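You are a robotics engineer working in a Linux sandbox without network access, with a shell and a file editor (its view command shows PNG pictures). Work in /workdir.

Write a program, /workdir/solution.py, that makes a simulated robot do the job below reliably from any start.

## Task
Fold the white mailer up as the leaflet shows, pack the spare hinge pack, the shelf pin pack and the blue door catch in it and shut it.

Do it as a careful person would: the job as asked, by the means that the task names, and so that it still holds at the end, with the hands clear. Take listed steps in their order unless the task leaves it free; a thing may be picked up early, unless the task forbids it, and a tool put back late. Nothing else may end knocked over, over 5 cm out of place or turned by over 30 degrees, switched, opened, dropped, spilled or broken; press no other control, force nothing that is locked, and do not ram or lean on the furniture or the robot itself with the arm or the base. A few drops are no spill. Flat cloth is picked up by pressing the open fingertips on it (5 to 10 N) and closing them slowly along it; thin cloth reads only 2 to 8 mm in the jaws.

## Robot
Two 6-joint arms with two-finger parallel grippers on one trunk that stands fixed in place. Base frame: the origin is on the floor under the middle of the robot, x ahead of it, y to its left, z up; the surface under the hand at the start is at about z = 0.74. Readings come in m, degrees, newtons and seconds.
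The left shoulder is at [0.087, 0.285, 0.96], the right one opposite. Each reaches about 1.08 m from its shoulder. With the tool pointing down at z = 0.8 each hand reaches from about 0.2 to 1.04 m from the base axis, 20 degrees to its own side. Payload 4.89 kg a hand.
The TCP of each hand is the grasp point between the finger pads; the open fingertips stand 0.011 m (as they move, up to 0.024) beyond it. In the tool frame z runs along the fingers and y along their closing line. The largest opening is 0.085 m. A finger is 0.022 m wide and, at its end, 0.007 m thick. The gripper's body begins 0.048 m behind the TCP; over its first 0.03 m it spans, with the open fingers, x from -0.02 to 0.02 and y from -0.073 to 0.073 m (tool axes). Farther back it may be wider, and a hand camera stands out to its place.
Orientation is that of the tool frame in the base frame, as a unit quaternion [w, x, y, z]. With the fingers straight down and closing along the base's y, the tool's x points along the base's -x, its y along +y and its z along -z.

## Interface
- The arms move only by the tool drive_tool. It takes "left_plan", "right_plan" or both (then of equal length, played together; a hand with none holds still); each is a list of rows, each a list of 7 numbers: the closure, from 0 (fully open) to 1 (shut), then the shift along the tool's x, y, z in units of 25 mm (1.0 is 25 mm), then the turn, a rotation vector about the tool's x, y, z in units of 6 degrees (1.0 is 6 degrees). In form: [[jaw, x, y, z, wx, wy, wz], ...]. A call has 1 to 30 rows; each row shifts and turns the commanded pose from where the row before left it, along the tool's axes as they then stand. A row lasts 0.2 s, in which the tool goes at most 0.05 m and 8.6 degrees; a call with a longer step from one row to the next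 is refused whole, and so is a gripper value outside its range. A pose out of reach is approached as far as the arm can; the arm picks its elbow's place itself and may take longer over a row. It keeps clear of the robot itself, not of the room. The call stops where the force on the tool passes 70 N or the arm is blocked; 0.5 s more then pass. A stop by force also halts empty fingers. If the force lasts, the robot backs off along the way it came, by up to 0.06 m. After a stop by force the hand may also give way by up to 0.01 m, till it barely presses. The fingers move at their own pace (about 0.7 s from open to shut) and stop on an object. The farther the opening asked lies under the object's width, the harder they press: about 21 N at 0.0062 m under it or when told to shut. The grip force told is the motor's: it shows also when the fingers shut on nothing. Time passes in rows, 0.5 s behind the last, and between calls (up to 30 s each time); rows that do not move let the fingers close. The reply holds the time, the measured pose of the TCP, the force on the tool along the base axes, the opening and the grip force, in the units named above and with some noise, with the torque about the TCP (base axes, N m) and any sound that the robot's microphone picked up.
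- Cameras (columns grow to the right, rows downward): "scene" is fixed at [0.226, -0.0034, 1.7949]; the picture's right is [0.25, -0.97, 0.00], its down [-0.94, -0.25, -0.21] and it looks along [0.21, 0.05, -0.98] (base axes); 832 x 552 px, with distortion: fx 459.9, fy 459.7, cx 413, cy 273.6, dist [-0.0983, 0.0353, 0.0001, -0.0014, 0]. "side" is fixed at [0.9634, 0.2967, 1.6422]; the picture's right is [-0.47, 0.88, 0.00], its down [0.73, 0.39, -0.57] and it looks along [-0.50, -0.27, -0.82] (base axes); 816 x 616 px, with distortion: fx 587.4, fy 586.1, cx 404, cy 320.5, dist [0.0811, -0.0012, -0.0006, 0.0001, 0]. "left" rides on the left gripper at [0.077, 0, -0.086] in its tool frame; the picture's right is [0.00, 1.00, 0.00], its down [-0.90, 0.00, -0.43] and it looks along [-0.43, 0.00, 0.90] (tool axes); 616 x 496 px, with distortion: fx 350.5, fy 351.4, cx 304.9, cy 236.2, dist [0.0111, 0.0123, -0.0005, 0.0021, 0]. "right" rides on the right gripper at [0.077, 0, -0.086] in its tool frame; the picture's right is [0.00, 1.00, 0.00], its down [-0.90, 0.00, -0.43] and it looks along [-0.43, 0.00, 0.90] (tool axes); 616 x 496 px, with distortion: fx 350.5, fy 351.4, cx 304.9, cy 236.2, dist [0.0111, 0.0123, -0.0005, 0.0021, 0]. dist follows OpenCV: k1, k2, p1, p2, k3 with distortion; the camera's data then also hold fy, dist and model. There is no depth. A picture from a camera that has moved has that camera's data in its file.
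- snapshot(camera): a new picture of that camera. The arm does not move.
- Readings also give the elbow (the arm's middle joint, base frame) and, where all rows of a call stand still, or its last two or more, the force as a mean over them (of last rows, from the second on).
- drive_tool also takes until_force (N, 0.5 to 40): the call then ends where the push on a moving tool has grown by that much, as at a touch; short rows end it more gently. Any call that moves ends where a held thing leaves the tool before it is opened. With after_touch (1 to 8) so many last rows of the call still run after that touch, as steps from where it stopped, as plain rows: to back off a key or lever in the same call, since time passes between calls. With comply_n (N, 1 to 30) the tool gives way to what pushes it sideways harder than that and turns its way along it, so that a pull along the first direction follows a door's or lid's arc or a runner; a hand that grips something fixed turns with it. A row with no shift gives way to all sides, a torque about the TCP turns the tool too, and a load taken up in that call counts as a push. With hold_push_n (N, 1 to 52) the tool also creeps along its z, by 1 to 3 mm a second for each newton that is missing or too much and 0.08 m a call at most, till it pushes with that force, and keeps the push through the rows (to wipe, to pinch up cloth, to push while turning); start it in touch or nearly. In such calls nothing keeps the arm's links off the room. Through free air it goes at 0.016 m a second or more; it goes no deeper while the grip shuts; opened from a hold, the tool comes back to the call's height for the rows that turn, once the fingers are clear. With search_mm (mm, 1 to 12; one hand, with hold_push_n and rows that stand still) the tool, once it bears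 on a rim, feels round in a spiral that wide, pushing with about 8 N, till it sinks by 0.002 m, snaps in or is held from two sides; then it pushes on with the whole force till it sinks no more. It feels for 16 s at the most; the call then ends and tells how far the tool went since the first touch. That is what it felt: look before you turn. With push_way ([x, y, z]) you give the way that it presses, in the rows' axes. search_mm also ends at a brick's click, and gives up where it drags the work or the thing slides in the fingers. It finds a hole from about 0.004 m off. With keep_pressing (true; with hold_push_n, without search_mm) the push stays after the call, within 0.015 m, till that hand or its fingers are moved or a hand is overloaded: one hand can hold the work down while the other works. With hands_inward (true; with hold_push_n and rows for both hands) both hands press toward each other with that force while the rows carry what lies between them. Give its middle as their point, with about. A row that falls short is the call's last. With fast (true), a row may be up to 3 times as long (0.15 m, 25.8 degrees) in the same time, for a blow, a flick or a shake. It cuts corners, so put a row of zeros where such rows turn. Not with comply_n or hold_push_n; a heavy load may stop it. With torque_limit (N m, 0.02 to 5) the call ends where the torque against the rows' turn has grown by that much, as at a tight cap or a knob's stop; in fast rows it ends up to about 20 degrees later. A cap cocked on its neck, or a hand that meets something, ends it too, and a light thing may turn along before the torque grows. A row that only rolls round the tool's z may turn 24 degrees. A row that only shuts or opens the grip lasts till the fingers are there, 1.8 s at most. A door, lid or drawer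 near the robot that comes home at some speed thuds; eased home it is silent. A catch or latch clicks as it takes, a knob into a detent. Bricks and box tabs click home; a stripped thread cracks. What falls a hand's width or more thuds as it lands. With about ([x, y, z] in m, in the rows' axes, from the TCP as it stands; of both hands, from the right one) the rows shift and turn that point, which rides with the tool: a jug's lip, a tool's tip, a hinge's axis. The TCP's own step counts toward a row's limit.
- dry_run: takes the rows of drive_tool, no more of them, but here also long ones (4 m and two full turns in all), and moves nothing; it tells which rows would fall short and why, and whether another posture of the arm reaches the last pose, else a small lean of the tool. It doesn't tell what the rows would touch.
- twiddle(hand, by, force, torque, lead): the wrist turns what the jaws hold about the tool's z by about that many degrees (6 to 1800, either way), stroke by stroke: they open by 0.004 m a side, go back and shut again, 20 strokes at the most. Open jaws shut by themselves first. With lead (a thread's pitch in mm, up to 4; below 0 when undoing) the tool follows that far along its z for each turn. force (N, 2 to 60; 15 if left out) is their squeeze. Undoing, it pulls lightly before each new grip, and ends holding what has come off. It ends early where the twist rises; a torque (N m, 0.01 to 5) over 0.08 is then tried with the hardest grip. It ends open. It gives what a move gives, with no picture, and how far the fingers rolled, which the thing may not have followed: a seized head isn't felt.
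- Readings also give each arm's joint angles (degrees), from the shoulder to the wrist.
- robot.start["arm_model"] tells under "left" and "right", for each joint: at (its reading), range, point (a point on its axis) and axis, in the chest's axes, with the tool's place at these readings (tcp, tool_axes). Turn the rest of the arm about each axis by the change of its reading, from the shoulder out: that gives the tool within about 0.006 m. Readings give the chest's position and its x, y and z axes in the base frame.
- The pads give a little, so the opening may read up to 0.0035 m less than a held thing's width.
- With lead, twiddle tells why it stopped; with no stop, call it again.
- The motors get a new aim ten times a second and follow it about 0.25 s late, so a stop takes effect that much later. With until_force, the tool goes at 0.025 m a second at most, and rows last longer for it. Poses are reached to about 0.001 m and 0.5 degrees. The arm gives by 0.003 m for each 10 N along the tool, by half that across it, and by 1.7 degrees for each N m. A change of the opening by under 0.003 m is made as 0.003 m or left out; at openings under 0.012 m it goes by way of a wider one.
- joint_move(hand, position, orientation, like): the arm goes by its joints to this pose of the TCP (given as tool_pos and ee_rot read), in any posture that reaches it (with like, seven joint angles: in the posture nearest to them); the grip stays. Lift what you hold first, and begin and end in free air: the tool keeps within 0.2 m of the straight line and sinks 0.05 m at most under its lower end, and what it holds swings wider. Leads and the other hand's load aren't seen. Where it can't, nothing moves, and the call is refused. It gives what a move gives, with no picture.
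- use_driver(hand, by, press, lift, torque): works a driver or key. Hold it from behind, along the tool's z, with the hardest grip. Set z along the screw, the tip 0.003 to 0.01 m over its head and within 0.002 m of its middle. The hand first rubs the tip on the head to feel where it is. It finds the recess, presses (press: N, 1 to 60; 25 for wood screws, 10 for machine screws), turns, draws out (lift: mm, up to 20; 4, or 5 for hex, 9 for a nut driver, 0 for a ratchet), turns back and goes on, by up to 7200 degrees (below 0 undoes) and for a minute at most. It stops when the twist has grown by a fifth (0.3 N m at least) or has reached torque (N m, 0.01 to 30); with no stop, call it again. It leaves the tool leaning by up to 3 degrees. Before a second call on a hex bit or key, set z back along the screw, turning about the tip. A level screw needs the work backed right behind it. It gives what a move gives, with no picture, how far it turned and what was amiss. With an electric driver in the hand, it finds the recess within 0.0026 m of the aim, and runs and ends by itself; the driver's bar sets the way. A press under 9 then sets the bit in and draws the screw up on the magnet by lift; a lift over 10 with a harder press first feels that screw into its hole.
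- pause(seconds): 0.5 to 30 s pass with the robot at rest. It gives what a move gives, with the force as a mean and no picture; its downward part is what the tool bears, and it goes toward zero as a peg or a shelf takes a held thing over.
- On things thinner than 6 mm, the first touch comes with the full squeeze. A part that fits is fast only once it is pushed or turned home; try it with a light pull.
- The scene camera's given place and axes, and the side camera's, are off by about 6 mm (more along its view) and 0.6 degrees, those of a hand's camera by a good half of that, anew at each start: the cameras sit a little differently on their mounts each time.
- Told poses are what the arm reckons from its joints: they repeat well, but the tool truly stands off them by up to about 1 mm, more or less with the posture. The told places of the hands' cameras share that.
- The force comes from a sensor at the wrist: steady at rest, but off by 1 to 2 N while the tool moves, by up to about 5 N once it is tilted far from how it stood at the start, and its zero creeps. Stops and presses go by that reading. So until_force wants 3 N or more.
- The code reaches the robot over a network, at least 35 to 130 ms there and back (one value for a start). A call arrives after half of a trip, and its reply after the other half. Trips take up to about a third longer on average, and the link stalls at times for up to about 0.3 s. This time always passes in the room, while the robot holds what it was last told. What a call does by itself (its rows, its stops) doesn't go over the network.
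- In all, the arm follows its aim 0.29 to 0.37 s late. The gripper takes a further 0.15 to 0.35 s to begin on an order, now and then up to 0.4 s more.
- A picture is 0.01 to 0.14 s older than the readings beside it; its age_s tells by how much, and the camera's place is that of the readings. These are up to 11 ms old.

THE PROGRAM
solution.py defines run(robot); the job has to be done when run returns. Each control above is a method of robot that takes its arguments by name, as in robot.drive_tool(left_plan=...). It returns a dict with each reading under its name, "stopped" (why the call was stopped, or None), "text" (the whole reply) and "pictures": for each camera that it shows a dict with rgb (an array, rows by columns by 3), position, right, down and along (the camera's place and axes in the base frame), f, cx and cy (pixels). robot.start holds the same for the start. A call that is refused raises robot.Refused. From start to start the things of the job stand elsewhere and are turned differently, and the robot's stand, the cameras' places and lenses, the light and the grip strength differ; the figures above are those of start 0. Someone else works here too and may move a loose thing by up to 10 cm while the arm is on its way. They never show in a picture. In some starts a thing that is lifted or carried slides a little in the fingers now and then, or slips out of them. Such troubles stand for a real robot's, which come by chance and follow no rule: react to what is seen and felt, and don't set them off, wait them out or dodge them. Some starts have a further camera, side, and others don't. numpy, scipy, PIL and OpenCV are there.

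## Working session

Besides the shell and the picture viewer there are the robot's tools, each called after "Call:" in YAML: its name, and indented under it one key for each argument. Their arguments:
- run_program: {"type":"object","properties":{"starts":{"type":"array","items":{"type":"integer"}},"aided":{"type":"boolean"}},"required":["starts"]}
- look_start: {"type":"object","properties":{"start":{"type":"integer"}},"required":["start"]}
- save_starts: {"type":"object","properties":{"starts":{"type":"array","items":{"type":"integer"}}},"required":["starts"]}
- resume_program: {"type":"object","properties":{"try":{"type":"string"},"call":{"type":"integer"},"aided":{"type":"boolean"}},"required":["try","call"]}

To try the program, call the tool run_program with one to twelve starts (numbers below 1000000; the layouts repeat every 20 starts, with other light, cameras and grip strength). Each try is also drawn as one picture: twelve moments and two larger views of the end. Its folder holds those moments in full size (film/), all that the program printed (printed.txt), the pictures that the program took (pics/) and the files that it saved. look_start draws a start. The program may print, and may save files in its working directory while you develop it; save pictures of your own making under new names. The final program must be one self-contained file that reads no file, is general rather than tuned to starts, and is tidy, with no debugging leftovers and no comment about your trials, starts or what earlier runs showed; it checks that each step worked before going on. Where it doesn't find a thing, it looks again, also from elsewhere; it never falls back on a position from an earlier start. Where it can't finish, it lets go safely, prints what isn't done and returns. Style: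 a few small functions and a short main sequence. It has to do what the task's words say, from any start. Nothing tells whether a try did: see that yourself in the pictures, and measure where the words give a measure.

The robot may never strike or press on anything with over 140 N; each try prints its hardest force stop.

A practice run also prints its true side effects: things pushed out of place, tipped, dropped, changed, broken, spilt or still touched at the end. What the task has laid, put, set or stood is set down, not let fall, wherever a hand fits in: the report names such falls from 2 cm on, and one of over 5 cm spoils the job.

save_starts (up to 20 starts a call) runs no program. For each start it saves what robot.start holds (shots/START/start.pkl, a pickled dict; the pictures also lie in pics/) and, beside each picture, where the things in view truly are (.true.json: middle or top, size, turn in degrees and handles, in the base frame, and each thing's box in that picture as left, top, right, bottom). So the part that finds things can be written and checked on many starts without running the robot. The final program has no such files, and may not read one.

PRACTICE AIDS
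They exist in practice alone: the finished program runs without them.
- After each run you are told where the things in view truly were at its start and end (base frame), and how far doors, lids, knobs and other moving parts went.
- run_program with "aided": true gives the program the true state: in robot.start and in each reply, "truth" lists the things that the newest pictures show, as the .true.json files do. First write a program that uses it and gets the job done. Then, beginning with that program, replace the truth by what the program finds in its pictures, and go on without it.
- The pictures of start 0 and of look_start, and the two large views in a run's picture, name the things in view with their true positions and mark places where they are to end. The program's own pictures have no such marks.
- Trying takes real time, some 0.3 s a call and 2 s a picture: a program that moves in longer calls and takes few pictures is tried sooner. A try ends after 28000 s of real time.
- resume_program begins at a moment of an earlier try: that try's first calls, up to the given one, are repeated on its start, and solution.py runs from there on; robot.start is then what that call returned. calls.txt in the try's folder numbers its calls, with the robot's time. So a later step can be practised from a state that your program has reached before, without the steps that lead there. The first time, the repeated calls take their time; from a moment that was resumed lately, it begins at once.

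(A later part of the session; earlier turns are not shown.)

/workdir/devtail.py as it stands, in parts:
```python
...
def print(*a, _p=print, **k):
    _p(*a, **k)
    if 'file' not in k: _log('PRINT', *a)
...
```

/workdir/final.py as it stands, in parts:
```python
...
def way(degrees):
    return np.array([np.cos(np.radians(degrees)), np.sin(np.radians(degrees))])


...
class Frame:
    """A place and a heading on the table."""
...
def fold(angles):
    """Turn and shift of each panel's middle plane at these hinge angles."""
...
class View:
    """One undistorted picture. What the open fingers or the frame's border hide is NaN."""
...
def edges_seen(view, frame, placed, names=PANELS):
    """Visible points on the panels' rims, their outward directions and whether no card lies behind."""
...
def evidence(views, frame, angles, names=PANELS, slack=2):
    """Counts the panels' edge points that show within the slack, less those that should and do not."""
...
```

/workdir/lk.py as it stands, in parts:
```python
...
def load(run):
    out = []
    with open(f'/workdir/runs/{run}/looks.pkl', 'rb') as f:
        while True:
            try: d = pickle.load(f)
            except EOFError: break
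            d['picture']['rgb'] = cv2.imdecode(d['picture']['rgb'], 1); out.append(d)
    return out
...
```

Call:
run_program:
  starts: [9,123,2,16,246,0,254,127]
  aided: true

```text
start 9: the program ran to its end; ended at 635 s after 339 calls; force stops 4, the hardest at 70 N; side effects: none; picture: runs/035_start9/film.png
truly, at the start (base frame, m): white mailer middle [0.623, 0.207, 0.741], turned 104.0 degrees; spare hinge pack middle [0.54, 0.516, 0.75], turned 14.0 degrees; white mailer inside top [0.619, 0.206, 0.743], turned 104.0 degrees; shelf pin pack middle [0.521, -0.08, 0.749], turned 129.0 degrees; blue door catch middle [0.661, -0.134, 0.748], turned -151.0 degrees; white mailer right inner wall middle [0.574, 0.41, 0.741], turned to 0.0 degrees (shut 90.0, open 0.0); white mailer right wall top middle [0.582, 0.377, 0.741], turned to 0.0 degrees (shut 90.0, open 0.0); white mailer right outer wall middle [0.59, 0.343, 0.741], turned to 0.0 degrees (shut 90.0, open 0.0); white mailer left back ear middle [0.561, 0.053, 0.741], turned to 0.0 degrees (shut 90.0, open 0.0); white mailer left inner wall middle [0.672, 0.004, 0.741], turned to 0.0 degrees (shut 90.0, open 0.0); white mailer right front ear middle [0.685, 0.361, 0.741], turned to -0.0 degrees (shut 90.0, open 0.0); white mailer right back ear middle [0.497, 0.315, 0.741], turned to 0.0 degrees (shut 90.0, open 0.0); white mailer left lid wing middle [0.461, 0.043, 0.741], turned to 0.0 degrees (shut 90.0, open 0.0); white mailer left wall top middle [0.664, 0.037, 0.741], turned to 0.0 degrees (shut 90.0, open 0.0); white mailer left outer wall middle [0.656, 0.071, 0.741], turned to 0.0 degrees (shut 90.0, open 0.0); white mailer right lid wing middle [0.404, 0.278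, 0.741], turned to 0.0 degrees (shut 90.0, open 0.0)
truly, at the end (base frame, m): white mailer middle [0.524, 0.062, 0.741], turned -92.0 degrees; spare hinge pack middle [0.54, 0.516, 0.75], turned 14.0 degrees; white mailer inside top [0.528, 0.062, 0.743], turned -92.0 degrees; shelf pin pack middle [0.52, -0.267, 0.749], turned -180.0 degrees; blue door catch middle [0.688, -0.161, 0.748], turned -90.0 degrees; white mailer right lid wing middle [0.59, -0.06, 0.871], turned to 1.4 degrees (shut 90.0, open 0.0); white mailer left lid wing middle [0.573, 0.156, 0.872], turned to 94.0 degrees (shut 90.0, open 0.0); white mailer tuck flap middle [0.576, 0.061, 0.953], turned to 49.2 degrees (shut 90.0, open 0.0); white mailer right wall top middle [0.521, -0.043, 0.805], turned to 89.2 degrees (shut 90.0, open 0.0); white mailer left wall top middle [0.527, 0.167, 0.805], turned to 89.9 degrees (shut 90.0, open 0.0); white mailer lid middle [0.594, 0.06, 0.869], turned to -1.4 degrees (shut 90.0, open 0.0); white mailer right outer wall middle [0.521, -0.046, 0.773], turned to 89.6 degrees (shut 90.0, open 0.0); white mailer right back ear middle [0.558, -0.044, 0.772], turned to 89.6 degrees (shut 90.0, open 0.0); white mailer left outer wall middle [0.527, 0.171, 0.773], turned to 89.6 degrees (shut 90.0, open 0.0); white mailer right inner wall middle [0.521, -0.039, 0.774], turned to 90.1 degrees (shut 90.0, open 0.0); white mailer left inner wall middle [0.527, 0.163, 0.773], turned to 89.4 degrees (shut 90.0, open 0.0)
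truly, parts that move: white mailer right inner wall turns from 90 (shut) to 0 (open) degrees: 0 at the start, 0 to 132.8 on the way, 90.1 at the end; white mailer right wall top turns from 90 (shut) to 0 (open) degrees: 0 at the start, -2.3 to 89.3 on the way, 89.2 at the end; white mailer right outer wall turns from 90 (shut) to 0 (open) degrees: 0 at the start, -1 to 90.5 on the way, 89.6 at the end; white mailer left back ear turns from 90 (shut) to 0 (open) degrees: 0 at the start, -53.2 to 163.4 on the way, 89.6 at the end; white mailer left inner wall turns from 90 (shut) to 0 (open) degrees: 0 at the start, 0 to 131.3 on the way, 89.4 at the end; white mailer right front ear turns from 90 (shut) to 0 (open) degrees: -0 at the start, -66.2 to 168.7 on the way, 89.6 at the end; white mailer right back ear turns from 90 (shut) to 0 (open) degrees: 0 at the start, -53.2 to 164 on the way, 89.6 at the end; white mailer left lid wing turns from 90 (shut) to 0 (open) degrees: 0 at the start, 0 to 167 on the way, 94 at the end
hitch: stopped in row 6 (right hand): the force on the tool passed its limit at 70 N (the readings are from after the stop); the commanded pose is now the measured one
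hitch: stopped in row 4 (right hand): the force on the tool passed its limit at 70 N (the readings are from after the stop); the commanded pose is now the measured one
hitch: stopped in row 4 (right hand): the force on the tool passed its limit at 70 N (the readings are from after the stop); the commanded pose is now the measured one
hitch: stopped in row 6 (right hand): the force on the tool passed its limit at 70 N (the readings are from after the stop); the commanded pose is now the measured one
hitch: the mailer has moved
hitch: the mailer has moved
hitch: the mailer has moved
hitch: the mailer has moved
Stopped: the fold does not stay. Not done: fold the right wing, pack the spare hinge pack, pack the shelf pin pack, pack the blue door catch, shut the lid.

start 123: the program ran to its end; ended at 697 s after 358 calls; force stops 3, the hardest at 70 N; side effects: none; picture: runs/035_start123/film.png
truly, at the start (base frame, m): white mailer middle [0.528, -0.085, 0.741], turned 4.0 degrees; spare hinge pack middle [0.586, 0.32, 0.75], turned -145.0 degrees; white mailer inside top [0.528, -0.081, 0.743], turned 4.0 degrees; shelf pin pack middle [0.525, -0.32, 0.749], turned -154.0 degrees; blue door catch middle [0.514, -0.453, 0.748], turned -35.0 degrees; white mailer lid middle [0.514, 0.109, 0.741], turned to 0.0 degrees (shut 90.0, open 0.0); white mailer tuck flap middle [0.508, 0.202, 0.741], turned to -0.0 degrees (shut 90.0, open 0.0); white mailer right lid wing middle [0.635, 0.119, 0.741], turned to 0.0 degrees (shut 90.0, open 0.0); white mailer back wall middle [0.521, 0.013, 0.741], turned to -0.0 degrees (shut 90.0, open 0.0); white mailer left lid wing middle [0.394, 0.102, 0.741], turned to 0.0 degrees (shut 90.0, open 0.0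); white mailer right back ear middle [0.656, 0.021, 0.741], turned to 0.0 degrees (shut 90.0, open 0.0); white mailer left back ear middle [0.387, 0.002, 0.741], turned to 0.0 degrees (shut 90.0, open 0.0); white mailer right outer wall middle [0.668, -0.075, 0.741], turned to 0.0 degrees (shut 90.0, open 0.0); white mailer right wall top middle [0.702, -0.073, 0.741], turned to 0.0 degrees (shut 90.0, open 0.0); white mailer front wall middle [0.535, -0.182, 0.741], turned to 0.0 degrees (shut 90.0, open 0.0); white mailer left outer wall middle [0.388, -0.095, 0.741], turned to -0.0 degrees (shut 90.0, open 0.0)
truly, at the end (base frame, m): white mailer middle [0.524, 0.02, 0.741], turned -90.0 degrees; spare hinge pack middle [0.527, 0.052, 0.753], turned -180.0 degrees; white mailer inside top [0.528, 0.02, 0.743], turned -90.0 degrees; shelf pin pack middle [0.543, -0.02, 0.752], turned 180.0 degrees; blue door catch middle [0.492, -0.017, 0.751], turned -90.0 degrees; white mailer left wall top middle [0.524, 0.125, 0.805], turned to 88.3 degrees (shut 90.0, open 0.0); white mailer right wall top middle [0.524, -0.086, 0.804], turned to 90.6 degrees (shut 90.0, open 0.0); white mailer left lid wing middle [0.523, 0.115, 0.781], turned to 93.6 degrees (shut 90.0, open 0.0); white mailer right lid wing middle [0.523, -0.076, 0.781], turned to 94.0 degrees (shut 90.0, open 0.0); white mailer left outer wall middle [0.524, 0.128, 0.773], turned to 89.6 degrees (shut 90.0, open 0.0); white mailer right outer wall middle [0.524, -0.089, 0.773], turned to 89.6 degrees (shut 90.0, open 0.0); white mailer left inner wall middle [0.524, 0.121, 0.774], turned to 91.1 degrees (shut 90.0, open 0.0); white mailer left back ear middle [0.56, 0.125, 0.771], turned to 89.6 degrees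 (shut 90.0, open 0.0); white mailer right inner wall middle [0.524, -0.082, 0.773], turned to 88.8 degrees (shut 90.0, open 0.0); white mailer right back ear middle [0.56, -0.085, 0.771], turned to 89.6 degrees (shut 90.0, open 0.0); white mailer left front ear middle [0.487, 0.125, 0.772], turned to 89.6 degrees (shut 90.0, open 0.0)
truly, parts that move: white mailer lid turns from 90 (shut) to 0 (open) degrees: 0 at the start, -3.3 to 89.2 on the way, 89.2 at the end; white mailer tuck flap turns from 90 (shut) to 0 (open) degrees: -0 at the start, -0 to 120.5 on the way, 90.4 at the end; white mailer right lid wing turns from 90 (shut) to 0 (open) degrees: 0 at the start, 0 to 166.9 on the way, 94 at the end; white mailer back wall turns from 90 (shut) to 0 (open) degrees: -0 at the start, -0 to 155.8 on the way, 90.9 at the end; white mailer left lid wing turns from 90 (shut) to 0 (open) degrees: 0 at the start, 0 to 166.1 on the way, 93.6 at the end; white mailer right back ear turns from 90 (shut) to 0 (open) degrees: 0 at the start, -53.5 to 162.5 on the way, 89.6 at the end; white mailer left back ear turns from 90 (shut) to 0 (open) degrees: 0 at the start, -53.5 to 163.4 on the way, 89.6 at the end; white mailer right outer wall turns from 90 (shut) to 0 (open) degrees: 0 at the start, 0 to 90.5 on the way, 89.6 at the end
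hitch: stopped in row 4 (right hand): the force on the tool passed its limit at 70 N (the readings are from after the stop); the commanded pose is now the measured one
hitch: stopped in row 5 (left hand): the force on the tool passed its limit at 70 N (the readings are from after the stop); the commanded pose is now the measured one
hitch: stopped in row 4 (left hand): the force on the tool passed its limit at 70 N (the readings are from after the stop); the commanded pose is now the measured one
The mailer is folded, packed and shut.

start 2: the program ran to its end; ended at 641 s after 339 calls; force stops 1, the hardest at 70 N; side effects: none; picture: runs/035_start2/film.png
truly, at the start (base frame, m): white mailer middle [0.585, -0.133, 0.741], turned -62.0 degrees; spare hinge pack middle [0.579, 0.252, 0.75], turned -123.0 degrees; white mailer inside top [0.588, -0.131, 0.743], turned -62.0 degrees; shelf pin pack middle [0.644, -0.48, 0.749], turned 124.0 degrees; blue door catch middle [0.813, -0.276, 0.748], turned -173.0 degrees; white mailer left inner wall middle [0.485, 0.051, 0.741], turned to 0.0 degrees (shut 90.0, open 0.0); white mailer left back ear middle [0.606, 0.032, 0.741], turned to 0.0 degrees (shut 90.0, open 0.0); white mailer left wall top middle [0.502, 0.021, 0.741], turned to 0.0 degrees (shut 90.0, open 0.0); white mailer left outer wall middle [0.518, -0.01, 0.741], turned to 0.0 degrees (shut 90.0, open 0.0); white mailer left lid wing middle [0.7, 0.066, 0.741], turned to 0.0 degrees (shut 90.0, open 0.0); white mailer left front ear middle [0.435, -0.06, 0.741], turned to -0.0 degrees (shut 90.0, open 0.0); white mailer right front ear middle [0.563, -0.297, 0.741], turned to -0.0 degrees (shut 90.0, open 0.0);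 white mailer right inner wall middle [0.684, -0.317, 0.741], turned to 0.0 degrees (shut 90.0, open 0.0); white mailer back wall middle [0.671, -0.086, 0.741], turned to -0.0 degrees (shut 90.0, open 0.0); white mailer right wall top middle [0.668, -0.287, 0.741], turned to 0.0 degrees (shut 90.0, open 0.0); white mailer lid middle [0.756, -0.04, 0.741], turned to -0.0 degrees (shut 90.0, open 0.0)
truly, at the end (base frame, m): white mailer middle [0.587, 0.021, 0.741], turned -90.0 degrees; spare hinge pack middle [0.589, 0.054, 0.753], turned -180.0 degrees; white mailer inside top [0.591, 0.021, 0.743], turned -90.0 degrees; shelf pin pack middle [0.605, -0.018, 0.752], turned 180.0 degrees; blue door catch middle [0.555, -0.014, 0.751], turned -90.0 degrees; white mailer left wall top middle [0.587, 0.126, 0.804], turned to 92.9 degrees (shut 90.0, open 0.0); white mailer right wall top middle [0.588, -0.084, 0.804], turned to 90.9 degrees (shut 90.0, open 0.0); white mailer left lid wing middle [0.587, 0.117, 0.779], turned to 93.7 degrees (shut 90.0, open 0.0); white mailer left outer wall middle [0.587, 0.13, 0.773], turned to 89.6 degrees (shut 90.0, open 0.0); white mailer right lid wing middle [0.588, -0.075, 0.779], turned to 93.1 degrees (shut 90.0, open 0.0); white mailer right outer wall middle [0.588, -0.087, 0.773], turned to 89.6 degrees (shut 90.0, open 0.0); white mailer left inner wall middle [0.587, 0.123, 0.773], turned to 86.5 degrees (shut 90.0, open 0.0); white mailer left back ear middle [0.623, 0.126, 0.771], turned to 89.6 degrees (shut 90.0, open 0.0); white mailer right inner wall middle [0.588, -0.08, 0.773], turned to 88.5 degrees (shut 90.0, open 0.0); white mailer right back ear middle [0.624, -0.084, 0.771], turned to 89.6 degrees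 (shut 90.0, open 0.0); white mailer left front ear middle [0.55, 0.126, 0.772], turned to 89.6 degrees (shut 90.0, open 0.0)
truly, parts that move: white mailer left inner wall turns from 90 (shut) to 0 (open) degrees: 0 at the start, 0 to 131.7 on the way, 86.5 at the end; white mailer left back ear turns from 90 (shut) to 0 (open) degrees: 0 at the start, -55.3 to 162.1 on the way, 89.6 at the end; white mailer left wall top turns from 90 (shut) to 0 (open) degrees: 0 at the start, -2.3 to 92.9 on the way, 92.9 at the end; white mailer left outer wall turns from 90 (shut) to 0 (open) degrees: 0 at the start, 0 to 90.5 on the way, 89.6 at the end; white mailer left lid wing turns from 90 (shut) to 0 (open) degrees: 0 at the start, 0 to 166.8 on the way, 93.7 at the end; white mailer left front ear turns from 90 (shut) to 0 (open) degrees: -0 at the start, -27.9 to 167 on the way, 89.6 at the end; white mailer right front ear turns from 90 (shut) to 0 (open) degrees: -0 at the start, -27.9 to 167.5 on the way, 89.6 at the end; white mailer right inner wall turns from 90 (shut) to 0 (open) degrees: 0 at the start, 0 to 131.9 on the way, 88.5 at the end
hitch: stopped in row 5 (left hand): the force on the tool passed its limit at 70 N (the readings are from after the stop); the commanded pose is now the measured one
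The mailer is folded, packed and shut.

start 16: the program ran to its end; ended at 783 s after 423 calls; force stops 6, the hardest at 70 N; side effects: none; picture: runs/035_start16/film.png
truly, at the start (base frame, m): white mailer middle [0.369, 0.085, 0.741], turned -66.0 degrees; spare hinge pack middle [0.328, 0.4, 0.75], turned -53.0 degrees; white mailer inside top [0.373, 0.087, 0.743], turned -66.0 degrees; shelf pin pack middle [0.497, -0.331, 0.749], turned -106.0 degrees; blue door catch middle [0.303, -0.221, 0.748], turned 48.0 degrees; white mailer left lid wing middle [0.5, 0.274, 0.741], turned to 0.0 degrees (shut 90.0, open 0.0); white mailer tuck flap middle [0.632, 0.201, 0.741], turned to -0.0 degrees (shut 90.0, open 0.0); white mailer lid middle [0.547, 0.163, 0.741], turned to -0.0 degrees (shut 90.0, open 0.0); white mailer right inner wall middle [0.453, -0.106, 0.741], turned to 0.0 degrees (shut 90.0, open 0.0); white mailer left back ear middle [0.403, 0.248, 0.741], turned to 0.0 degrees (shut 90.0, open 0.0); white mailer right wall top middle [0.439, -0.075, 0.741], turned to 0.0 degrees (shut 90.0, open 0.0); white mailer back wall middle [0.459, 0.125, 0.741], turned to -0.0 degrees (shut 90.0, open 0.0); white mailer right back ear middle [0.512, 0.001, 0.741], turned to 0.0 degrees (shut 90.0, open 0.0); mailer leaflet middle [0.829, 0.046, 0.873], turned -90.0 degrees; white mailer right outer wall middle [0.425, -0.043, 0.741], turned to 0.0 degrees (shut 90.0, open 0.0); white mailer right lid wing middle [0.597, 0.054, 0.741], turned to 0.0 degrees (shut 90.0, open 0.0)
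truly, at the end (base frame, m): white mailer middle [0.528, 0.034, 0.741], turned -92.0 degrees; spare hinge pack middle [0.532, 0.067, 0.753], turned -3.0 degrees; white mailer inside top [0.532, 0.033, 0.743], turned -92.0 degrees; shelf pin pack middle [0.545, -0.006, 0.752], turned 178.0 degrees; blue door catch middle [0.495, 0.001, 0.751], turned 88.0 degrees; white mailer left wall top middle [0.532, 0.139, 0.805], turned to 89.8 degrees (shut 90.0, open 0.0); white mailer right wall top middle [0.524, -0.072, 0.804], turned to 91.2 degrees (shut 90.0, open 0.0); white mailer left lid wing middle [0.531, 0.128, 0.779], turned to 96.8 degrees (shut 90.0, open 0.0); white mailer left outer wall middle [0.532, 0.142, 0.773], turned to 89.6 degrees (shut 90.0, open 0.0); white mailer right lid wing middle [0.524, -0.062, 0.779], turned to 94.2 degrees (shut 90.0, open 0.0); white mailer right outer wall middle [0.524, -0.075, 0.773], turned to 89.6 degrees (shut 90.0, open 0.0); white mailer left inner wall middle [0.532, 0.135, 0.774], turned to 89.6 degrees (shut 90.0, open 0.0); white mailer right back ear middle [0.56, -0.073, 0.771], turned to 89.6 degrees (shut 90.0, open 0.0); white mailer right inner wall middle [0.524, -0.068, 0.773], turned to 88.2 degrees (shut 90.0, open 0.0); white mailer left back ear middle [0.568, 0.137, 0.771], turned to 89.6 degrees (shut 90.0, open 0.0); white mailer left front ear middle [0.495, 0.14, 0.772], turned to 89.6 degrees (shut 90.0, open 0.0)
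truly, parts that move: white mailer left lid wing turns from 90 (shut) to 0 (open) degrees: 0 at the start, 0 to 166.9 on the way, 96.8 at the end; white mailer tuck flap turns from 90 (shut) to 0 (open) degrees: -0 at the start, -0 to 119.5 on the way, 88.7 at the end; white mailer lid turns from 90 (shut) to 0 (open) degrees: -0 at the start, -5 to 90.9 on the way, 90.9 at the end; white mailer right inner wall turns from 90 (shut) to 0 (open) degrees: 0 at the start, 0 to 132.3 on the way, 88.2 at the end; white mailer left back ear turns from 90 (shut) to 0 (open) degrees: 0 at the start, -53.8 to 163.2 on the way, 89.6 at the end; white mailer right wall top turns from 90 (shut) to 0 (open) degrees: 0 at the start, -2.1 to 91.6 on the way, 91.2 at the end; white mailer back wall turns from 90 (shut) to 0 (open) degrees: -0 at the start, -0 to 155.9 on the way, 91.1 at the end; white mailer right back ear turns from 90 (shut) to 0 (open) degrees: 0 at the start, -53.8 to 161.2 on the way, 89.6 at the end
hitch: stopped in row 6 (left hand): the force on the tool passed its limit at 70 N (the readings are from after the stop); the commanded pose is now the measured one
hitch: stopped in row 5 (left hand): the force on the tool passed its limit at 70 N (the readings are from after the stop); the commanded pose is now the measured one
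hitch: stopped in row 4 (left hand): the force on the tool passed its limit at 70 N (the readings are from after the stop); the commanded pose is now the measured one
hitch: stopped in row 7 (left hand): the force on the tool passed its limit at 70 N (the readings are from after the stop); the commanded pose is now the measured one
hitch: stopped in row 5 (right hand): the force on the tool passed its limit at 70 N (the readings are from after the stop); the commanded pose is now the measured one
hitch: stopped in row 5 (right hand): the force on the tool passed its limit at 70 N (the readings are from after the stop); the commanded pose is now the measured one
The mailer is folded, packed and shut.

start 246: the program ran to its end; ended at 207 s after 119 calls; force stops 1, the hardest at 70 N; side effects: none; picture: runs/035_start246/film.png
truly, at the start (base frame, m): white mailer middle [0.339, -0.033, 0.741], turned -95.0 degrees; spare hinge pack middle [0.467, 0.347, 0.75], turned -148.0 degrees; white mailer inside top [0.343, -0.033, 0.743], turned -95.0 degrees; shelf pin pack middle [0.494, -0.353, 0.749], turned 9.0 degrees; blue door catch middle [0.521, -0.262, 0.748], turned -160.0 degrees; white mailer left lid wing middle [0.545, 0.069, 0.741], turned to 0.0 degrees (shut 90.0, open 0.0); white mailer left back ear middle [0.448, 0.092, 0.741], turned to 0.0 degrees (shut 90.0, open 0.0); white mailer lid middle [0.532, -0.051, 0.741], turned to -0.0 degrees (shut 90.0, open 0.0); white mailer right back ear middle [0.422, -0.176, 0.741], turned to 0.0 degrees (shut 90.0, open 0.0); white mailer right lid wing middle [0.523, -0.172, 0.741], turned to 0.0 degrees (shut 90.0, open 0.0); white mailer left wall top middle [0.355, 0.141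, 0.741], turned to 0.0 degrees (shut 90.0, open 0.0); white mailer right inner wall middle [0.319, -0.241, 0.741], turned to 0.0 degrees (shut 90.0, open 0.0); white mailer left inner wall middle [0.358, 0.175, 0.741], turned to 0.0 degrees (shut 90.0, open 0.0); white mailer left outer wall middle [0.352, 0.106, 0.741], turned to 0.0 degrees (shut 90.0, open 0.0); white mailer back wall middle [0.437, -0.042, 0.741], turned to -0.0 degrees (shut 90.0, open 0.0); white mailer tuck flap middle [0.625, -0.06, 0.741], turned to -0.0 degrees (shut 90.0, open 0.0)
truly, at the end (base frame, m): white mailer middle [0.296, 0.006, 0.741], turned -87.0 degrees; spare hinge pack middle [0.467, 0.347, 0.75], turned -148.0 degrees; white mailer inside top [0.3, 0.006, 0.743], turned -87.0 degrees; shelf pin pack middle [0.494, -0.353, 0.749], turned 9.0 degrees; blue door catch middle [0.612, -0.274, 0.748], turned -90.0 degrees; white mailer left lid wing middle [0.361, 0.131, 0.871], turned to 0.2 degrees (shut 90.0, open 0.0); white mailer right lid wing middle [0.376, -0.11, 0.871], turned to 0.2 degrees (shut 90.0, open 0.0); white mailer tuck flap middle [0.351, 0.009, 0.953], turned to 48.8 degrees (shut 90.0, open 0.0); white mailer lid middle [0.369, 0.01, 0.869], turned to 0.2 degrees (shut 90.0, open 0.0); white mailer left back ear middle [0.368, 0.143, 0.771], turned to -23.0 degrees (shut 90.0, open 0.0); white mailer right back ear middle [0.384, -0.122, 0.771], turned to -23.0 degrees (shut 90.0, open 0.0); white mailer right inner wall middle [0.309, -0.203, 0.742], turned to 0.3 degrees (shut 90.0, open 0.0); white mailer right wall top middle [0.307, -0.169, 0.742], turned to -0.3 degrees (shut 90.0, open 0.0); white mailer left wall top middle [0.285, 0.18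, 0.742], turned to -0.0 degrees (shut 90.0, open 0.0); white mailer left inner wall middle [0.283, 0.215, 0.742], turned to 0.0 degrees (shut 90.0, open 0.0); white mailer right outer wall middle [0.305, -0.134, 0.742], turned to 0.0 degrees (shut 90.0, open 0.0)
truly, parts that move: white mailer left lid wing turns from 90 (shut) to 0 (open) degrees: 0 at the start, 0 to 0.2 on the way, 0.2 at the end; white mailer left back ear turns from 90 (shut) to 0 (open) degrees: 0 at the start, -52.1 to 0 on the way, -23 at the end; white mailer lid turns from 90 (shut) to 0 (open) degrees: -0 at the start, -0 to 7.6 on the way, 0.2 at the end; white mailer right back ear turns from 90 (shut) to 0 (open) degrees: 0 at the start, -52.1 to 0.1 on the way, -23 at the end; white mailer right lid wing turns from 90 (shut) to 0 (open) degrees: 0 at the start, 0 to 0.2 on the way, 0.2 at the end; white mailer left wall top turns from 90 (shut) to 0 (open) degrees: 0 at the start, -0.1 to 0 on the way, -0 at the end; white mailer right inner wall turns from 90 (shut) to 0 (open) degrees: 0 at the start, 0 to 0.9 on the way, 0.3 at the end; white mailer left inner wall turns from 90 (shut) to 0 (open) degrees: 0 at the start, 0 to 0.1 on the way, 0 at the end
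hitch: stopped in row 9 (left hand): the force on the tool passed its limit at 70 N (the readings are from after the stop); the commanded pose is now the measured one
hitch: the right hand finds nothing to press on
hitch: the right hand finds nothing to press on
hitch: the right hand finds nothing to press on
hitch: the right hand finds nothing to press on
Stopped: the fold does not stay. Not done: raise the front wall, fold the left ears in, fold the right ears in, lock the right side, lock the left side, fold the left wing, fold the right wing, pack the spare hinge pack, pack the shelf pin pack, pack the blue door catch, shut the lid.

start 0: the program ran to its end; ended at 610 s after 322 calls; force stops 1, the hardest at 70 N; side effects: none; picture: runs/035_start0/film.png
truly, at the start (base frame, m): white mailer middle [0.435, 0.068, 0.741], turned -96.0 degrees; spare hinge pack middle [0.367, 0.415, 0.75], turned -146.0 degrees; white mailer inside top [0.439, 0.068, 0.743], turned -96.0 degrees; shelf pin pack middle [0.624, -0.235, 0.749], turned 66.0 degrees; blue door catch middle [0.368, -0.217, 0.748], turned 28.0 degrees; white mailer right lid wing middle [0.619, -0.071, 0.741], turned to 0.0 degrees (shut 90.0, open 0.0); white mailer right back ear middle [0.519, -0.075, 0.741], turned to 0.0 degrees (shut 90.0, open 0.0); white mailer left lid wing middle [0.642, 0.169, 0.741], turned to 0.0 degrees (shut 90.0, open 0.0); white mailer left back ear middle [0.545, 0.193, 0.741], turned to 0.0 degrees (shut 90.0, open 0.0); white mailer left inner wall middle [0.456, 0.276, 0.741], turned to 0.0 degrees (shut 90.0, open 0.0); top tray middle [0.55, 0.64, 0.755], turned -90.0 degrees; white mailer right inner wall middle [0.415, -0.14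, 0.741], turned to 0.0 degrees (shut 90.0, open 0.0); white mailer right wall top middle [0.418, -0.106, 0.741], turned to 0.0 degrees (shut 90.0, open 0.0); white mailer left wall top middle [0.452, 0.242, 0.741], turned to 0.0 degrees (shut 90.0, open 0.0); mailer leaflet middle [0.88, 0.112, 0.873], turned -89.0 degrees; white mailer right outer wall middle [0.422, -0.071, 0.741], turned to 0.0 degrees (shut 90.0, open 0.0)
truly, at the end (base frame, m): white mailer middle [0.526, 0.04, 0.741], turned -90.0 degrees; spare hinge pack middle [0.526, 0.074, 0.753], turned -180.0 degrees; white mailer inside top [0.53, 0.04, 0.743], turned -90.0 degrees; shelf pin pack middle [0.545, 0.003, 0.752], turned 1.0 degrees; blue door catch middle [0.494, 0.005, 0.751], turned 90.0 degrees; white mailer right wall top middle [0.527, -0.065, 0.805], turned to 87.6 degrees (shut 90.0, open 0.0); white mailer left wall top middle [0.525, 0.145, 0.805], turned to 88.4 degrees (shut 90.0, open 0.0); white mailer right lid wing middle [0.526, -0.055, 0.779], turned to 94.2 degrees (shut 90.0, open 0.0); white mailer left lid wing middle [0.525, 0.135, 0.779], turned to 95.2 degrees (shut 90.0, open 0.0); white mailer right outer wall middle [0.527, -0.069, 0.773], turned to 89.6 degrees (shut 90.0, open 0.0); white mailer left outer wall middle [0.525, 0.148, 0.773], turned to 89.6 degrees (shut 90.0, open 0.0); white mailer right inner wall middle [0.527, -0.061, 0.774], turned to 91.8 degrees (shut 90.0, open 0.0); white mailer left inner wall middle [0.525, 0.141, 0.774], turned to 91.0 degrees (shut 90.0, open 0.0); white mailer right back ear middle [0.563, -0.065, 0.771], turned to 89.6 degrees (shut 90.0, open 0.0); white mailer left back ear middle [0.561, 0.145, 0.771],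 turned to 89.6 degrees (shut 90.0, open 0.0); white mailer right front ear middle [0.49, -0.065, 0.772], turned to 89.6 degrees (shut 90.0, open 0.0)
truly, parts that move: white mailer right lid wing turns from 90 (shut) to 0 (open) degrees: 0 at the start, 0 to 167.5 on the way, 94.2 at the end; white mailer right back ear turns from 90 (shut) to 0 (open) degrees: 0 at the start, -51.5 to 162.3 on the way, 89.6 at the end; white mailer left lid wing turns from 90 (shut) to 0 (open) degrees: 0 at the start, 0 to 169.6 on the way, 95.2 at the end; white mailer left back ear turns from 90 (shut) to 0 (open) degrees: 0 at the start, -51.5 to 163.5 on the way, 89.6 at the end; white mailer left inner wall turns from 90 (shut) to 0 (open) degrees: 0 at the start, 0 to 131.4 on the way, 91 at the end; white mailer right inner wall turns from 90 (shut) to 0 (open) degrees: 0 at the start, 0 to 133.1 on the way, 91.8 at the end; white mailer right wall top turns from 90 (shut) to 0 (open) degrees: 0 at the start, -2.3 to 87.8 on the way, 87.6 at the end; white mailer left wall top turns from 90 (shut) to 0 (open) degrees: 0 at the start, -2.3 to 88.5 on the way, 88.4 at the end
hitch: stopped in row 4 (left hand): the force on the tool passed its limit at 70 N (the readings are from after the stop); the commanded pose is now the measured one
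hitch: the fingers landed on something beside the shelf pin pack
The mailer is folded, packed and shut.

start 254: the program ran to its end; ended at 514 s after 266 calls; force stops 2, the hardest at 70 N; side effects: none; picture: runs/035_start254/film.png
truly, at the start (base frame, m): white mailer middle [0.484, -0.082, 0.741], turned -55.0 degrees; spare hinge pack middle [0.742, 0.2, 0.75], turned -158.0 degrees; white mailer inside top [0.487, -0.079, 0.743], turned -55.0 degrees; shelf pin pack middle [0.48, -0.384, 0.749], turned 0.0 degrees; blue door catch middle [0.638, -0.451, 0.748], turned 40.0 degrees; white mailer left lid wing middle [0.575, 0.129, 0.741], turned to 0.0 degrees (shut 90.0, open 0.0); white mailer left back ear middle [0.486, 0.084, 0.741], turned to 0.0 degrees (shut 90.0, open 0.0); white mailer lid middle [0.643, 0.03, 0.741], turned to 0.0 degrees (shut 90.0, open 0.0); white mailer back wall middle [0.564, -0.025, 0.741], turned to 0.0 degrees (shut 90.0, open 0.0); white mailer left outer wall middle [0.403, 0.033, 0.742], turned to -0.0 degrees (shut 90.0, open 0.0); white mailer tuck flap middle [0.719, 0.083, 0.741], turned to -0.0 degrees (shut 90.0, open 0.0); white mailer left wall top middle [0.383, 0.062, 0.742], turned to 0.0 degrees (shut 90.0, open 0.0); white mailer left inner wall middle [0.364, 0.09, 0.742], turned to 0.0 degrees (shut 90.0, open 0.0); white mailer right inner wall middle [0.603, -0.253, 0.741], turned to 0.0 degrees (shut 90.0, open 0.0); white mailer right lid wing middle [0.713, -0.068, 0.741], turned to 0.0 degrees (shut 90.0, open 0.0); white mailer right front ear middle [0.482, -0.248, 0.741], turned to -0.0 degrees (shut 90.0, open 0.0)
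truly, at the end (base frame, m): white mailer middle [0.519, 0.02, 0.741], turned -90.0 degrees; spare hinge pack middle [0.756, 0.227, 0.75], turned -180.0 degrees; white mailer inside top [0.523, 0.02, 0.743], turned -90.0 degrees; shelf pin pack middle [0.48, -0.384, 0.749], turned 0.0 degrees; blue door catch middle [0.638, -0.451, 0.748], turned 40.0 degrees; white mailer right lid wing middle [0.589, -0.1, 0.871], turned to 1.4 degrees (shut 90.0, open 0.0); white mailer left lid wing middle [0.566, 0.116, 0.872], turned to 92.8 degrees (shut 90.0, open 0.0); white mailer tuck flap middle [0.572, 0.02, 0.953], turned to 49.5 degrees (shut 90.0, open 0.0); white mailer right wall top middle [0.52, -0.085, 0.804], turned to 91.7 degrees (shut 90.0, open 0.0); white mailer left wall top middle [0.519, 0.125, 0.805], turned to 89.0 degrees (shut 90.0, open 0.0); white mailer lid middle [0.59, 0.02, 0.869], turned to -1.4 degrees (shut 90.0, open 0.0); white mailer right outer wall middle [0.52, -0.089, 0.773], turned to 89.6 degrees (shut 90.0, open 0.0); white mailer left outer wall middle [0.519, 0.128, 0.773], turned to 89.6 degrees (shut 90.0, open 0.0); white mailer right back ear middle [0.557, -0.085, 0.772], turned to 89.6 degrees (shut 90.0, open 0.0); white mailer right inner wall middle [0.52, -0.081, 0.773], turned to 87.7 degrees (shut 90.0, open 0.0); white mailer left inner wall middle [0.519, 0.121, 0.774], turned to 90.3 degrees (shut 90.0, open 0.0)
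truly, parts that move: white mailer left lid wing turns from 90 (shut) to 0 (open) degrees: 0 at the start, 0 to 165.1 on the way, 92.8 at the end; white mailer left back ear turns from 90 (shut) to 0 (open) degrees: 0 at the start, -53.3 to 162.2 on the way, 89.6 at the end; white mailer lid turns from 90 (shut) to 0 (open) degrees: 0 at the start, -3.4 to 7.7 on the way, -1.4 at the end; white mailer back wall turns from 90 (shut) to 0 (open) degrees: 0 at the start, 0 to 155.7 on the way, 89.1 at the end; white mailer left outer wall turns from 90 (shut) to 0 (open) degrees: -0 at the start, -0 to 90.5 on the way, 89.6 at the end; white mailer tuck flap turns from 90 (shut) to 0 (open) degrees: -0 at the start, -0 to 119.9 on the way, 49.5 at the end; white mailer left wall top turns from 90 (shut) to 0 (open) degrees: 0 at the start, -2.2 to 89 on the way, 89 at the end; white mailer left inner wall turns from 90 (shut) to 0 (open) degrees: 0 at the start, 0 to 132.1 on the way, 90.3 at the end
hitch: stopped in row 5 (left hand): the force on the tool passed its limit at 70 N (the readings are from after the stop); the commanded pose is now the measured one
hitch: stopped in row 4 (right hand): the force on the tool passed its limit at 70 N (the readings are from after the stop); the commanded pose is now the measured one
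hitch: the mailer has moved
hitch: the mailer has moved
hitch: the mailer has moved
hitch: the mailer has moved
Stopped: the fold does not stay. Not done: fold the right wing, pack the spare hinge pack, pack the shelf pin pack, pack the blue door catch, shut the lid.

start 127: the program ran to its end; ended at 669 s after 358 calls; force stops 3, the hardest at 70 N; side effects: none; picture: runs/035_start127/film.png
truly, at the start (base frame, m): white mailer middle [0.508, 0.157, 0.741], turned -121.0 degrees; spare hinge pack middle [0.462, 0.442, 0.75], turned 163.0 degrees; white mailer inside top [0.511, 0.155, 0.743], turned -121.0 degrees; shelf pin pack middle [0.514, -0.296, 0.749], turned 80.0 degrees; blue door catch middle [0.572, -0.105, 0.748], turned -26.0 degrees; white mailer left inner wall middle [0.617, 0.335, 0.741], turned to 0.0 degrees (shut 90.0, open 0.0); white mailer left wall top middle [0.599, 0.306, 0.741], turned to 0.0 degrees (shut 90.0, open 0.0); white mailer left outer wall middle [0.581, 0.276, 0.741], turned to 0.0 degrees (shut 90.0, open 0.0); white mailer left front ear middle [0.496, 0.322, 0.741], turned to -0.0 degrees (shut 90.0, open 0.0); white mailer left back ear middle [0.661, 0.222, 0.741], turned to 0.0 degrees (shut 90.0, open 0.0); white mailer right lid wing middle [0.612, -0.048, 0.741], turned to 0.0 degrees (shut 90.0, open 0.0); white mailer left lid wing middle [0.738, 0.158, 0.741], turned to 0.0 degrees (shut 90.0, open 0.0); white mailer front wall middle [0.424, 0.208, 0.741], turned to 0.0 degrees (shut 90.0, open 0.0); white mailer back wall middle [0.592, 0.106, 0.741], turned to -0.0 degrees (shut 90.0, open 0.0); white mailer tuck flap middle [0.753, 0.007, 0.741], turned to -0.0 degrees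 (shut 90.0, open 0.0); white mailer right back ear middle [0.52, -0.009, 0.741], turned to 0.0 degrees (shut 90.0, open 0.0)
truly, at the end (base frame, m): white mailer middle [0.526, 0.032, 0.741], turned -90.0 degrees; spare hinge pack middle [0.529, 0.068, 0.753], turned -180.0 degrees; white mailer inside top [0.53, 0.032, 0.743], turned -90.0 degrees; shelf pin pack middle [0.549, -0.004, 0.752], turned 0.0 degrees; blue door catch middle [0.496, -0.003, 0.751], turned -90.0 degrees; white mailer right wall top middle [0.527, -0.073, 0.805], turned to 87.3 degrees (shut 90.0, open 0.0); white mailer left wall top middle [0.526, 0.137, 0.805], turned to 88.5 degrees (shut 90.0, open 0.0); white mailer right lid wing middle [0.525, -0.063, 0.781], turned to 94.5 degrees (shut 90.0, open 0.0); white mailer left lid wing middle [0.524, 0.127, 0.781], turned to 95.2 degrees (shut 90.0, open 0.0); white mailer right outer wall middle [0.527, -0.076, 0.773], turned to 89.6 degrees (shut 90.0, open 0.0); white mailer left outer wall middle [0.526, 0.141, 0.773], turned to 89.6 degrees (shut 90.0, open 0.0); white mailer right inner wall middle [0.527, -0.069, 0.774], turned to 92.0 degrees (shut 90.0, open 0.0); white mailer left inner wall middle [0.526, 0.134, 0.774], turned to 90.8 degrees (shut 90.0, open 0.0); white mailer right back ear middle [0.563, -0.073, 0.771], turned to 89.6 degrees (shut 90.0, open 0.0); white mailer left back ear middle [0.562, 0.137, 0.771], turned to 89.6 degrees (shut 90.0, open 0.0); white mailer right front ear middle [0.49, -0.073, 0.772], turned to 89.6 degrees (shut 90.0, open 0.0)
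truly, parts that move: white mailer left inner wall turns from 90 (shut) to 0 (open) degrees: 0 at the start, 0 to 132.1 on the way, 90.8 at the end; white mailer left wall top turns from 90 (shut) to 0 (open) degrees: 0 at the start, -2.2 to 88.6 on the way, 88.5 at the end; white mailer left outer wall turns from 90 (shut) to 0 (open) degrees: 0 at the start, 0 to 90.5 on the way, 89.6 at the end; white mailer left front ear turns from 90 (shut) to 0 (open) degrees: -0 at the start, -68 to 168.8 on the way, 89.6 at the end; white mailer left back ear turns from 90 (shut) to 0 (open) degrees: 0 at the start, -54 to 164.9 on the way, 89.6 at the end; white mailer right lid wing turns from 90 (shut) to 0 (open) degrees: 0 at the start, 0 to 168.1 on the way, 94.5 at the end; white mailer left lid wing turns from 90 (shut) to 0 (open) degrees: 0 at the start, 0 to 169.6 on the way, 95.2 at the end; white mailer front wall turns from 90 (shut) to 0 (open) degrees: 0 at the start, 0 to 157.9 on the way, 89.2 at the end
hitch: stopped in row 5 (left hand): the force on the tool passed its limit at 70 N (the readings are from after the stop); the commanded pose is now the measured one
hitch: stopped in row 5 (right hand): the force on the tool passed its limit at 70 N (the readings are from after the stop); the commanded pose is now the measured one
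hitch: stopped in row 4 (left hand): the force on the tool passed its limit at 70 N (the readings are from after the stop); the commanded pose is now the measured one
The mailer is folded, packed and shut.
```

```bash
cd /workdir; for s in 9 123 2 16 246 0 254 127; do echo "-- $s"; grep -B2 "passed its limit" runs/035_start$s/log.txt | grep "^\[" | sed 's/<[a-z_]*//; s/STOP stopped in \(row [0-9]*\).*/STOP \1/' | awk '{$2=""; printf "%s |", $0; if ($0 ~ /STOP/) print ""}' | cut -c1-200; done
```

```text
-- 9
[80]  slide_mailer lF1,-2,11 rF3,-2,13 |[81]  slide_mailer lF-0,2,4 rF2,-2,5 M(-0,18,1,t0) STOP row 6 |
[150]  slide_mailer lF-1,-5,14 rF2,-3,13 |[151]  slide_mailer l rF0,-3,4 M(1,7,0,t0) STOP row 4 |
[161]  slide_mailer lF-1,-4,13 rF2,-3,14 |[162]  slide_mailer lF0,-1,3 rF1,-3,3 M(0,11,-0,t0) STOP row 4 |
[172]  slide_mailer lF-1,-3,11 rF1,-5,13 |[173]  slide_mailer l r M(0,20,1,t0) STOP row 6 |
-- 123
[115]  slide_mailer lF-1,-3,13 rF1,-2,13 |[116]  slide_mailer l rF1,-1,3 M(-1,9,-0,t0) STOP row 4 |
[126]  slide_mailer lF-0,-3,15 rF1,-3,12 |[127]  slide_mailer lF0,-3,6 rF-0,1,3 M(-1,18,1,t0) STOP row 5 |
[137]  slide_mailer lF-1,-2,12 rF1,-2,12 |[138]  slide_mailer lF-1,-2,5 rF-0,4,6 M(-1,11,-0,t0) STOP row 4 |
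-- 2
[88]  slide_mailer lF-1,-2,12 rF1,-2,11 |[89]  slide_mailer lF0,-4,7 rF-0,-2,6 M(0,24,1,t0) STOP row 5 |
-- 16
[88]  slide_mailer lF-0,-2,15 rF1,-3,10 |[89]  slide_mailer lF-1,-2,4 r M(1,33,1,t0) STOP row 6 |
[99]  slide_mailer lF-1,-3,14 rF0,-3,11 |[100]  slide_mailer lF-0,-3,8 rF1,-3,6 M(1,25,1,t0) STOP row 5 |
[110]  slide_mailer lF-0,-3,14 rF0,-3,13 |[111]  slide_mailer lF-1,-2,3 rF-1,-1,3 M(1,15,-0,t0) STOP row 4 |
[121]  slide_mailer lF-2,-4,16 rF1,-4,14 |[122]  slide_mailer lF1,-3,6 rF1,-2,6 M(3,40,-1,t0) STOP row 7 |
[245]  press rF5,-7,34 |[246]  pry l |[247]  pry lF2,-1,5 M(2,3,-1,t0) STOP row 5 |
[256]  press rF5,-7,34 |[257]  pry l |[258]  pry l M(2,2,-0,t0) STOP row 5 |
-- 246
[60]  carry_lid l B=44 lid=1 tuck=47 |[61]  raise_back_wall l |[62]  raise_back_wall l B=78 lid=5 tuck=50 STOP row 9 |
-- 0
[89]  slide_mailer lF-1,-3,12 rF1,-2,12 |[90]  slide_mailer lF-0,-2,4 r M(3,14,0,t0) STOP row 4 |
-- 254
[88]  slide_mailer lF-1,-3,14 rF1,-3,14 |[89]  slide_mailer lF1,-3,7 rF-0,-1,5 M(-0,18,1,t0) STOP row 5 |
[99]  slide_mailer lF-1,-2,14 rF1,-2,13 |[100]  slide_mailer lF1,-2,5 rF0,-3,6 M(-0,13,-2,t0) STOP row 4 |
-- 127
[104]  slide_mailer lF-1,-3,13 rF1,-1,12 |[105]  slide_mailer lF-1,-3,5 r M(1,22,2,t0) STOP row 5 |
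[115]  slide_mailer lF-1,-2,11 rF0,-1,12 |[116]  slide_mailer lF0,2,4 r M(-0,10,0,t0) STOP row 5 |
[138]  slide_mailer lF-0,-2,11 rF1,-3,13 |[139]  slide_mailer lF-0,-1,3 r M(-0,4,-0,t0) STOP row 4 |
```

```bash
cd /workdir && ./lv 035_start246 60 100; grep "fit confirm" runs/035_start254/log.txt | tail -6; grep "fit confirm" runs/035_start9/log.txt | tail -5;  ./lv 035_start254 | tail -8
```

```text
[60] 102s carry_lid l B=44 lid=1 tuck=47
[62] 106s raise_back_wall l B=78 lid=5 tuck=50 STOP row 9 (left hand): passed its limit at 70
PRINT hitch: row 9 (left hand): passed its limit at 70 N (the readings are from after the stop); the commanded pose is now the measured
[63] 107s lift r B=56 lid=2 M(0,-68,1,t0)
[64] 111s stand_back l r M(-4,-74,4,t0)
== survey @67 frame 295 6 -86.6 err -0.5 -0.7 -0.04 B:45/56 0.15/-205 0.17/-175 0.97/349 0.95/351
[68] 123s hold r B=44 M(0,1,-0,t0)
[70] 124s hold rF3,-3,15
[71] 125s press rF1,-5,40
[74] 133s raise_back_wall lF0,4,1 B=133
[75] 134s raise_back_wall lF-4,7,41 B=144 Lbe=-11 Rbe=-11
[76] 139s wait B=155 Lbe=-52 Rbe=-52
[77] 141s raise_back_wall l B=87 Lbe=-23 Rbe=-23
== survey @82 frame 295 6 -86.6 err 0.1 -0.6 -0.04 F:-6/0 0.78/424 0.78/419
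[83] 153s hold r w7   ["right hand out of reach, approached as far as the arm can: row 11 (row 11: the arm would meet the robot's body;
[85] 154s hold r   ["right hand out of reach, approached as far as the arm can: row 4 (row 4: the arm would meet the robot's body; shor
[86] 155s press r   ["right hand out of reach, approached as far as the arm can: row 1 (row 1: the arm would meet the robot's body; sho
PRINT hitch: the right hand finds nothing to press on
== survey @91 frame 296 6 -86.6 err 0.2 -0.4 -0.05 F:-6/0 Lfe:8/0 Rfe:8/0 0.77/415 0.83/409
[92] 166s hold r w7   ["right hand out of reach, approached as far as the arm can: row 11 (row 11: the arm would meet the robot's body;
[94] 168s hold r   ["right hand out of reach, approached as far as the arm can: row 4 (row 4: the arm would meet the robot's body; shor
[95] 169s press r   ["right hand out of reach, approached as far as the arm can: row 1 (row 1: the arm would meet the robot's body; sho
PRINT hitch: the right hand finds nothing to press on
== survey @100 frame 296 6 -86.6 err 0.3 -0.5 -0.03 Lfe:8/0 Rfe:8/0 0.78/419 0.82/412
    fit confirm q=0.46 d=2.4
    fit confirm q=0.54 d=1.8
    fit confirm q=0.43 d=10.4
    fit confirm q=0.41 d=10.2
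    fit confirm q=0.41 d=8.7
    fit confirm q=0.40 d=8.2
    fit confirm q=0.58 d=2.2
    fit confirm q=0.39 d=13.3
    fit confirm q=0.42 d=9.5
    fit confirm q=0.43 d=9.4
    fit confirm q=0.41 d=10.9
PRINT hitch: the mailer has moved
== survey @253 frame 518 20 -89.8 err 0.1 -1.6 0.03  0.79/466 0.78/466
PRINT hitch: the mailer has moved
== survey @259 frame 518 20 -89.8 err 0.1 -1.6 0.04  0.78/471 0.78/471
PRINT hitch: the mailer has moved
== survey @265 frame 518 20 -89.8 err 0.0 -1.6 0.04  0.79/469 0.79/469
PRINT Stopped: the fold does not stay. Not done: fold the right wing, pack the spare hinge pack, pack the shelf pin pack, pack the blue
END Mon Dec 28 15:05:35 2026
```

```bash
cd /workdir && grep -B6 -A12 "landed on" runs/035_start0/log.txt | cut -c1-130 | sed 's/<[a-z_]*//' | grep -v stand_back; python3 - <<'EOF'
from lk import *
L=load('035_start0'); last=None
for d in L:
    t=d['truth'].get('shelf pin pack'); c=t and (tuple(np.round(np.array(t['centre'])*1000)),t['yaw'])
    if c!=last: print(d['n'],d['where'],[int(v) for v in c[0]],c[1]); last=c
EOF
cat > t8.py <<'EOF'
from t5 import *
R=[]
for run in sys.argv[1:]:
    for d in load(run):
        if 'confirm' in d['where']:
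            v=[View(d['camera'],d['picture'],d['mounts'][d['camera']].copy())]; F=Frame(*d['frame']); A=d['angles']
            n=len(edges_seen(v[0],F,fold(A)).points)
            e=[evidence(v,Frame(F.x+r*way(a)[0],F.y+r*way(a)[1],F.yaw),A) for r in (0,12,40) for a in ((0,) if r==0 else (0,90,180,270,45))]
            R.append((run[4:],d['n'],d['camera'],n,e[0],max(e[1:6]),max(e[6:])))
for cam in ('scene','left','right'):
    X=np.array([r[3:] for r in R if r[2]==cam]); print(cam,len(X))
    for k,name in ((1,'here'),(2,'12mm'),(3,'40mm')): print('  ',name,np.percentile(X[:,k],(0,5,50,95,100)).round(0))
print([ (r[0],r[1],r[2][0],round(r[4])) for r in sorted([r for r in R if r[2]!='scene'],key=lambda r:r[4])[:8]])
EOF
OMP_NUM_THREADS=1 python3 t8.py 035_start{9,123,2,16,254,0,127}
```

```text
[256] 504s pack l w58
== survey @260 frame 526 40 -89.6 err -0.2 0.2 -0.08 tuck:55/49 Lfe:100/90 Rwing:88/94 0.86/639
[262] 512s pick_up r
[264] 514s pick_up r w68
[265] 516s pick_up r w68  STOP stopped in row 3 (right hand): the force on the tool changed by as much as
PRINT hitch: the fingers landed on something beside the shelf pin pack
== survey @269 frame 526 40 -89.6 err -0.2 0.1 -0.07 tuck:56/49 Lfe:100/90 Rwing:88/94 0.85/518
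[271] 523s pick_up r
[274] 525s pick_up r
[276] 526s pick_up r w68
[277] 528s pick_up r w68
[278] 531s pick_up r w41
[279] 537s pack r w41
[280] 539s pack r w41
[281] 541s set_down r w41
[282] 542s set_down r w49
[283] 543s set_down r w49
2 look<find_blank [624, -235, 749] 66.0
267 look<survey [682, -257, 749] 65.0
286 look<survey [544, 3, 752] 1.0
320 look<survey [545, 3, 752] 1.0
scene 46
   here [ 83.  87. 127. 153. 153.]
   12mm [  7.  13.  74.  93. 101.]
   40mm [-105.  -96.   15.   36.   53.]
left 92
   here [ -5.   3.  41. 120. 128.]
   12mm [-28. -21.  -1.  47.  53.]
   40mm [-38. -31. -14.   2.  10.]
right 78
   here [ -6.   1.  13. 151. 165.]
   12mm [-30. -18.  -3.  26.  77.]
   40mm [-71. -54. -16.  -1.  -0.]
[('start9', 43, 'r', -6), ('start123', 27, 'l', -5), ('start254', 40, 'r', -1), ('start254', 97, 'l', -1), ('start254', 109, 'r', -1), ('start254', 27, 'l', 0), ('start254', 98, 'r', 1), ('start254', 87, 'r', 1)]
```

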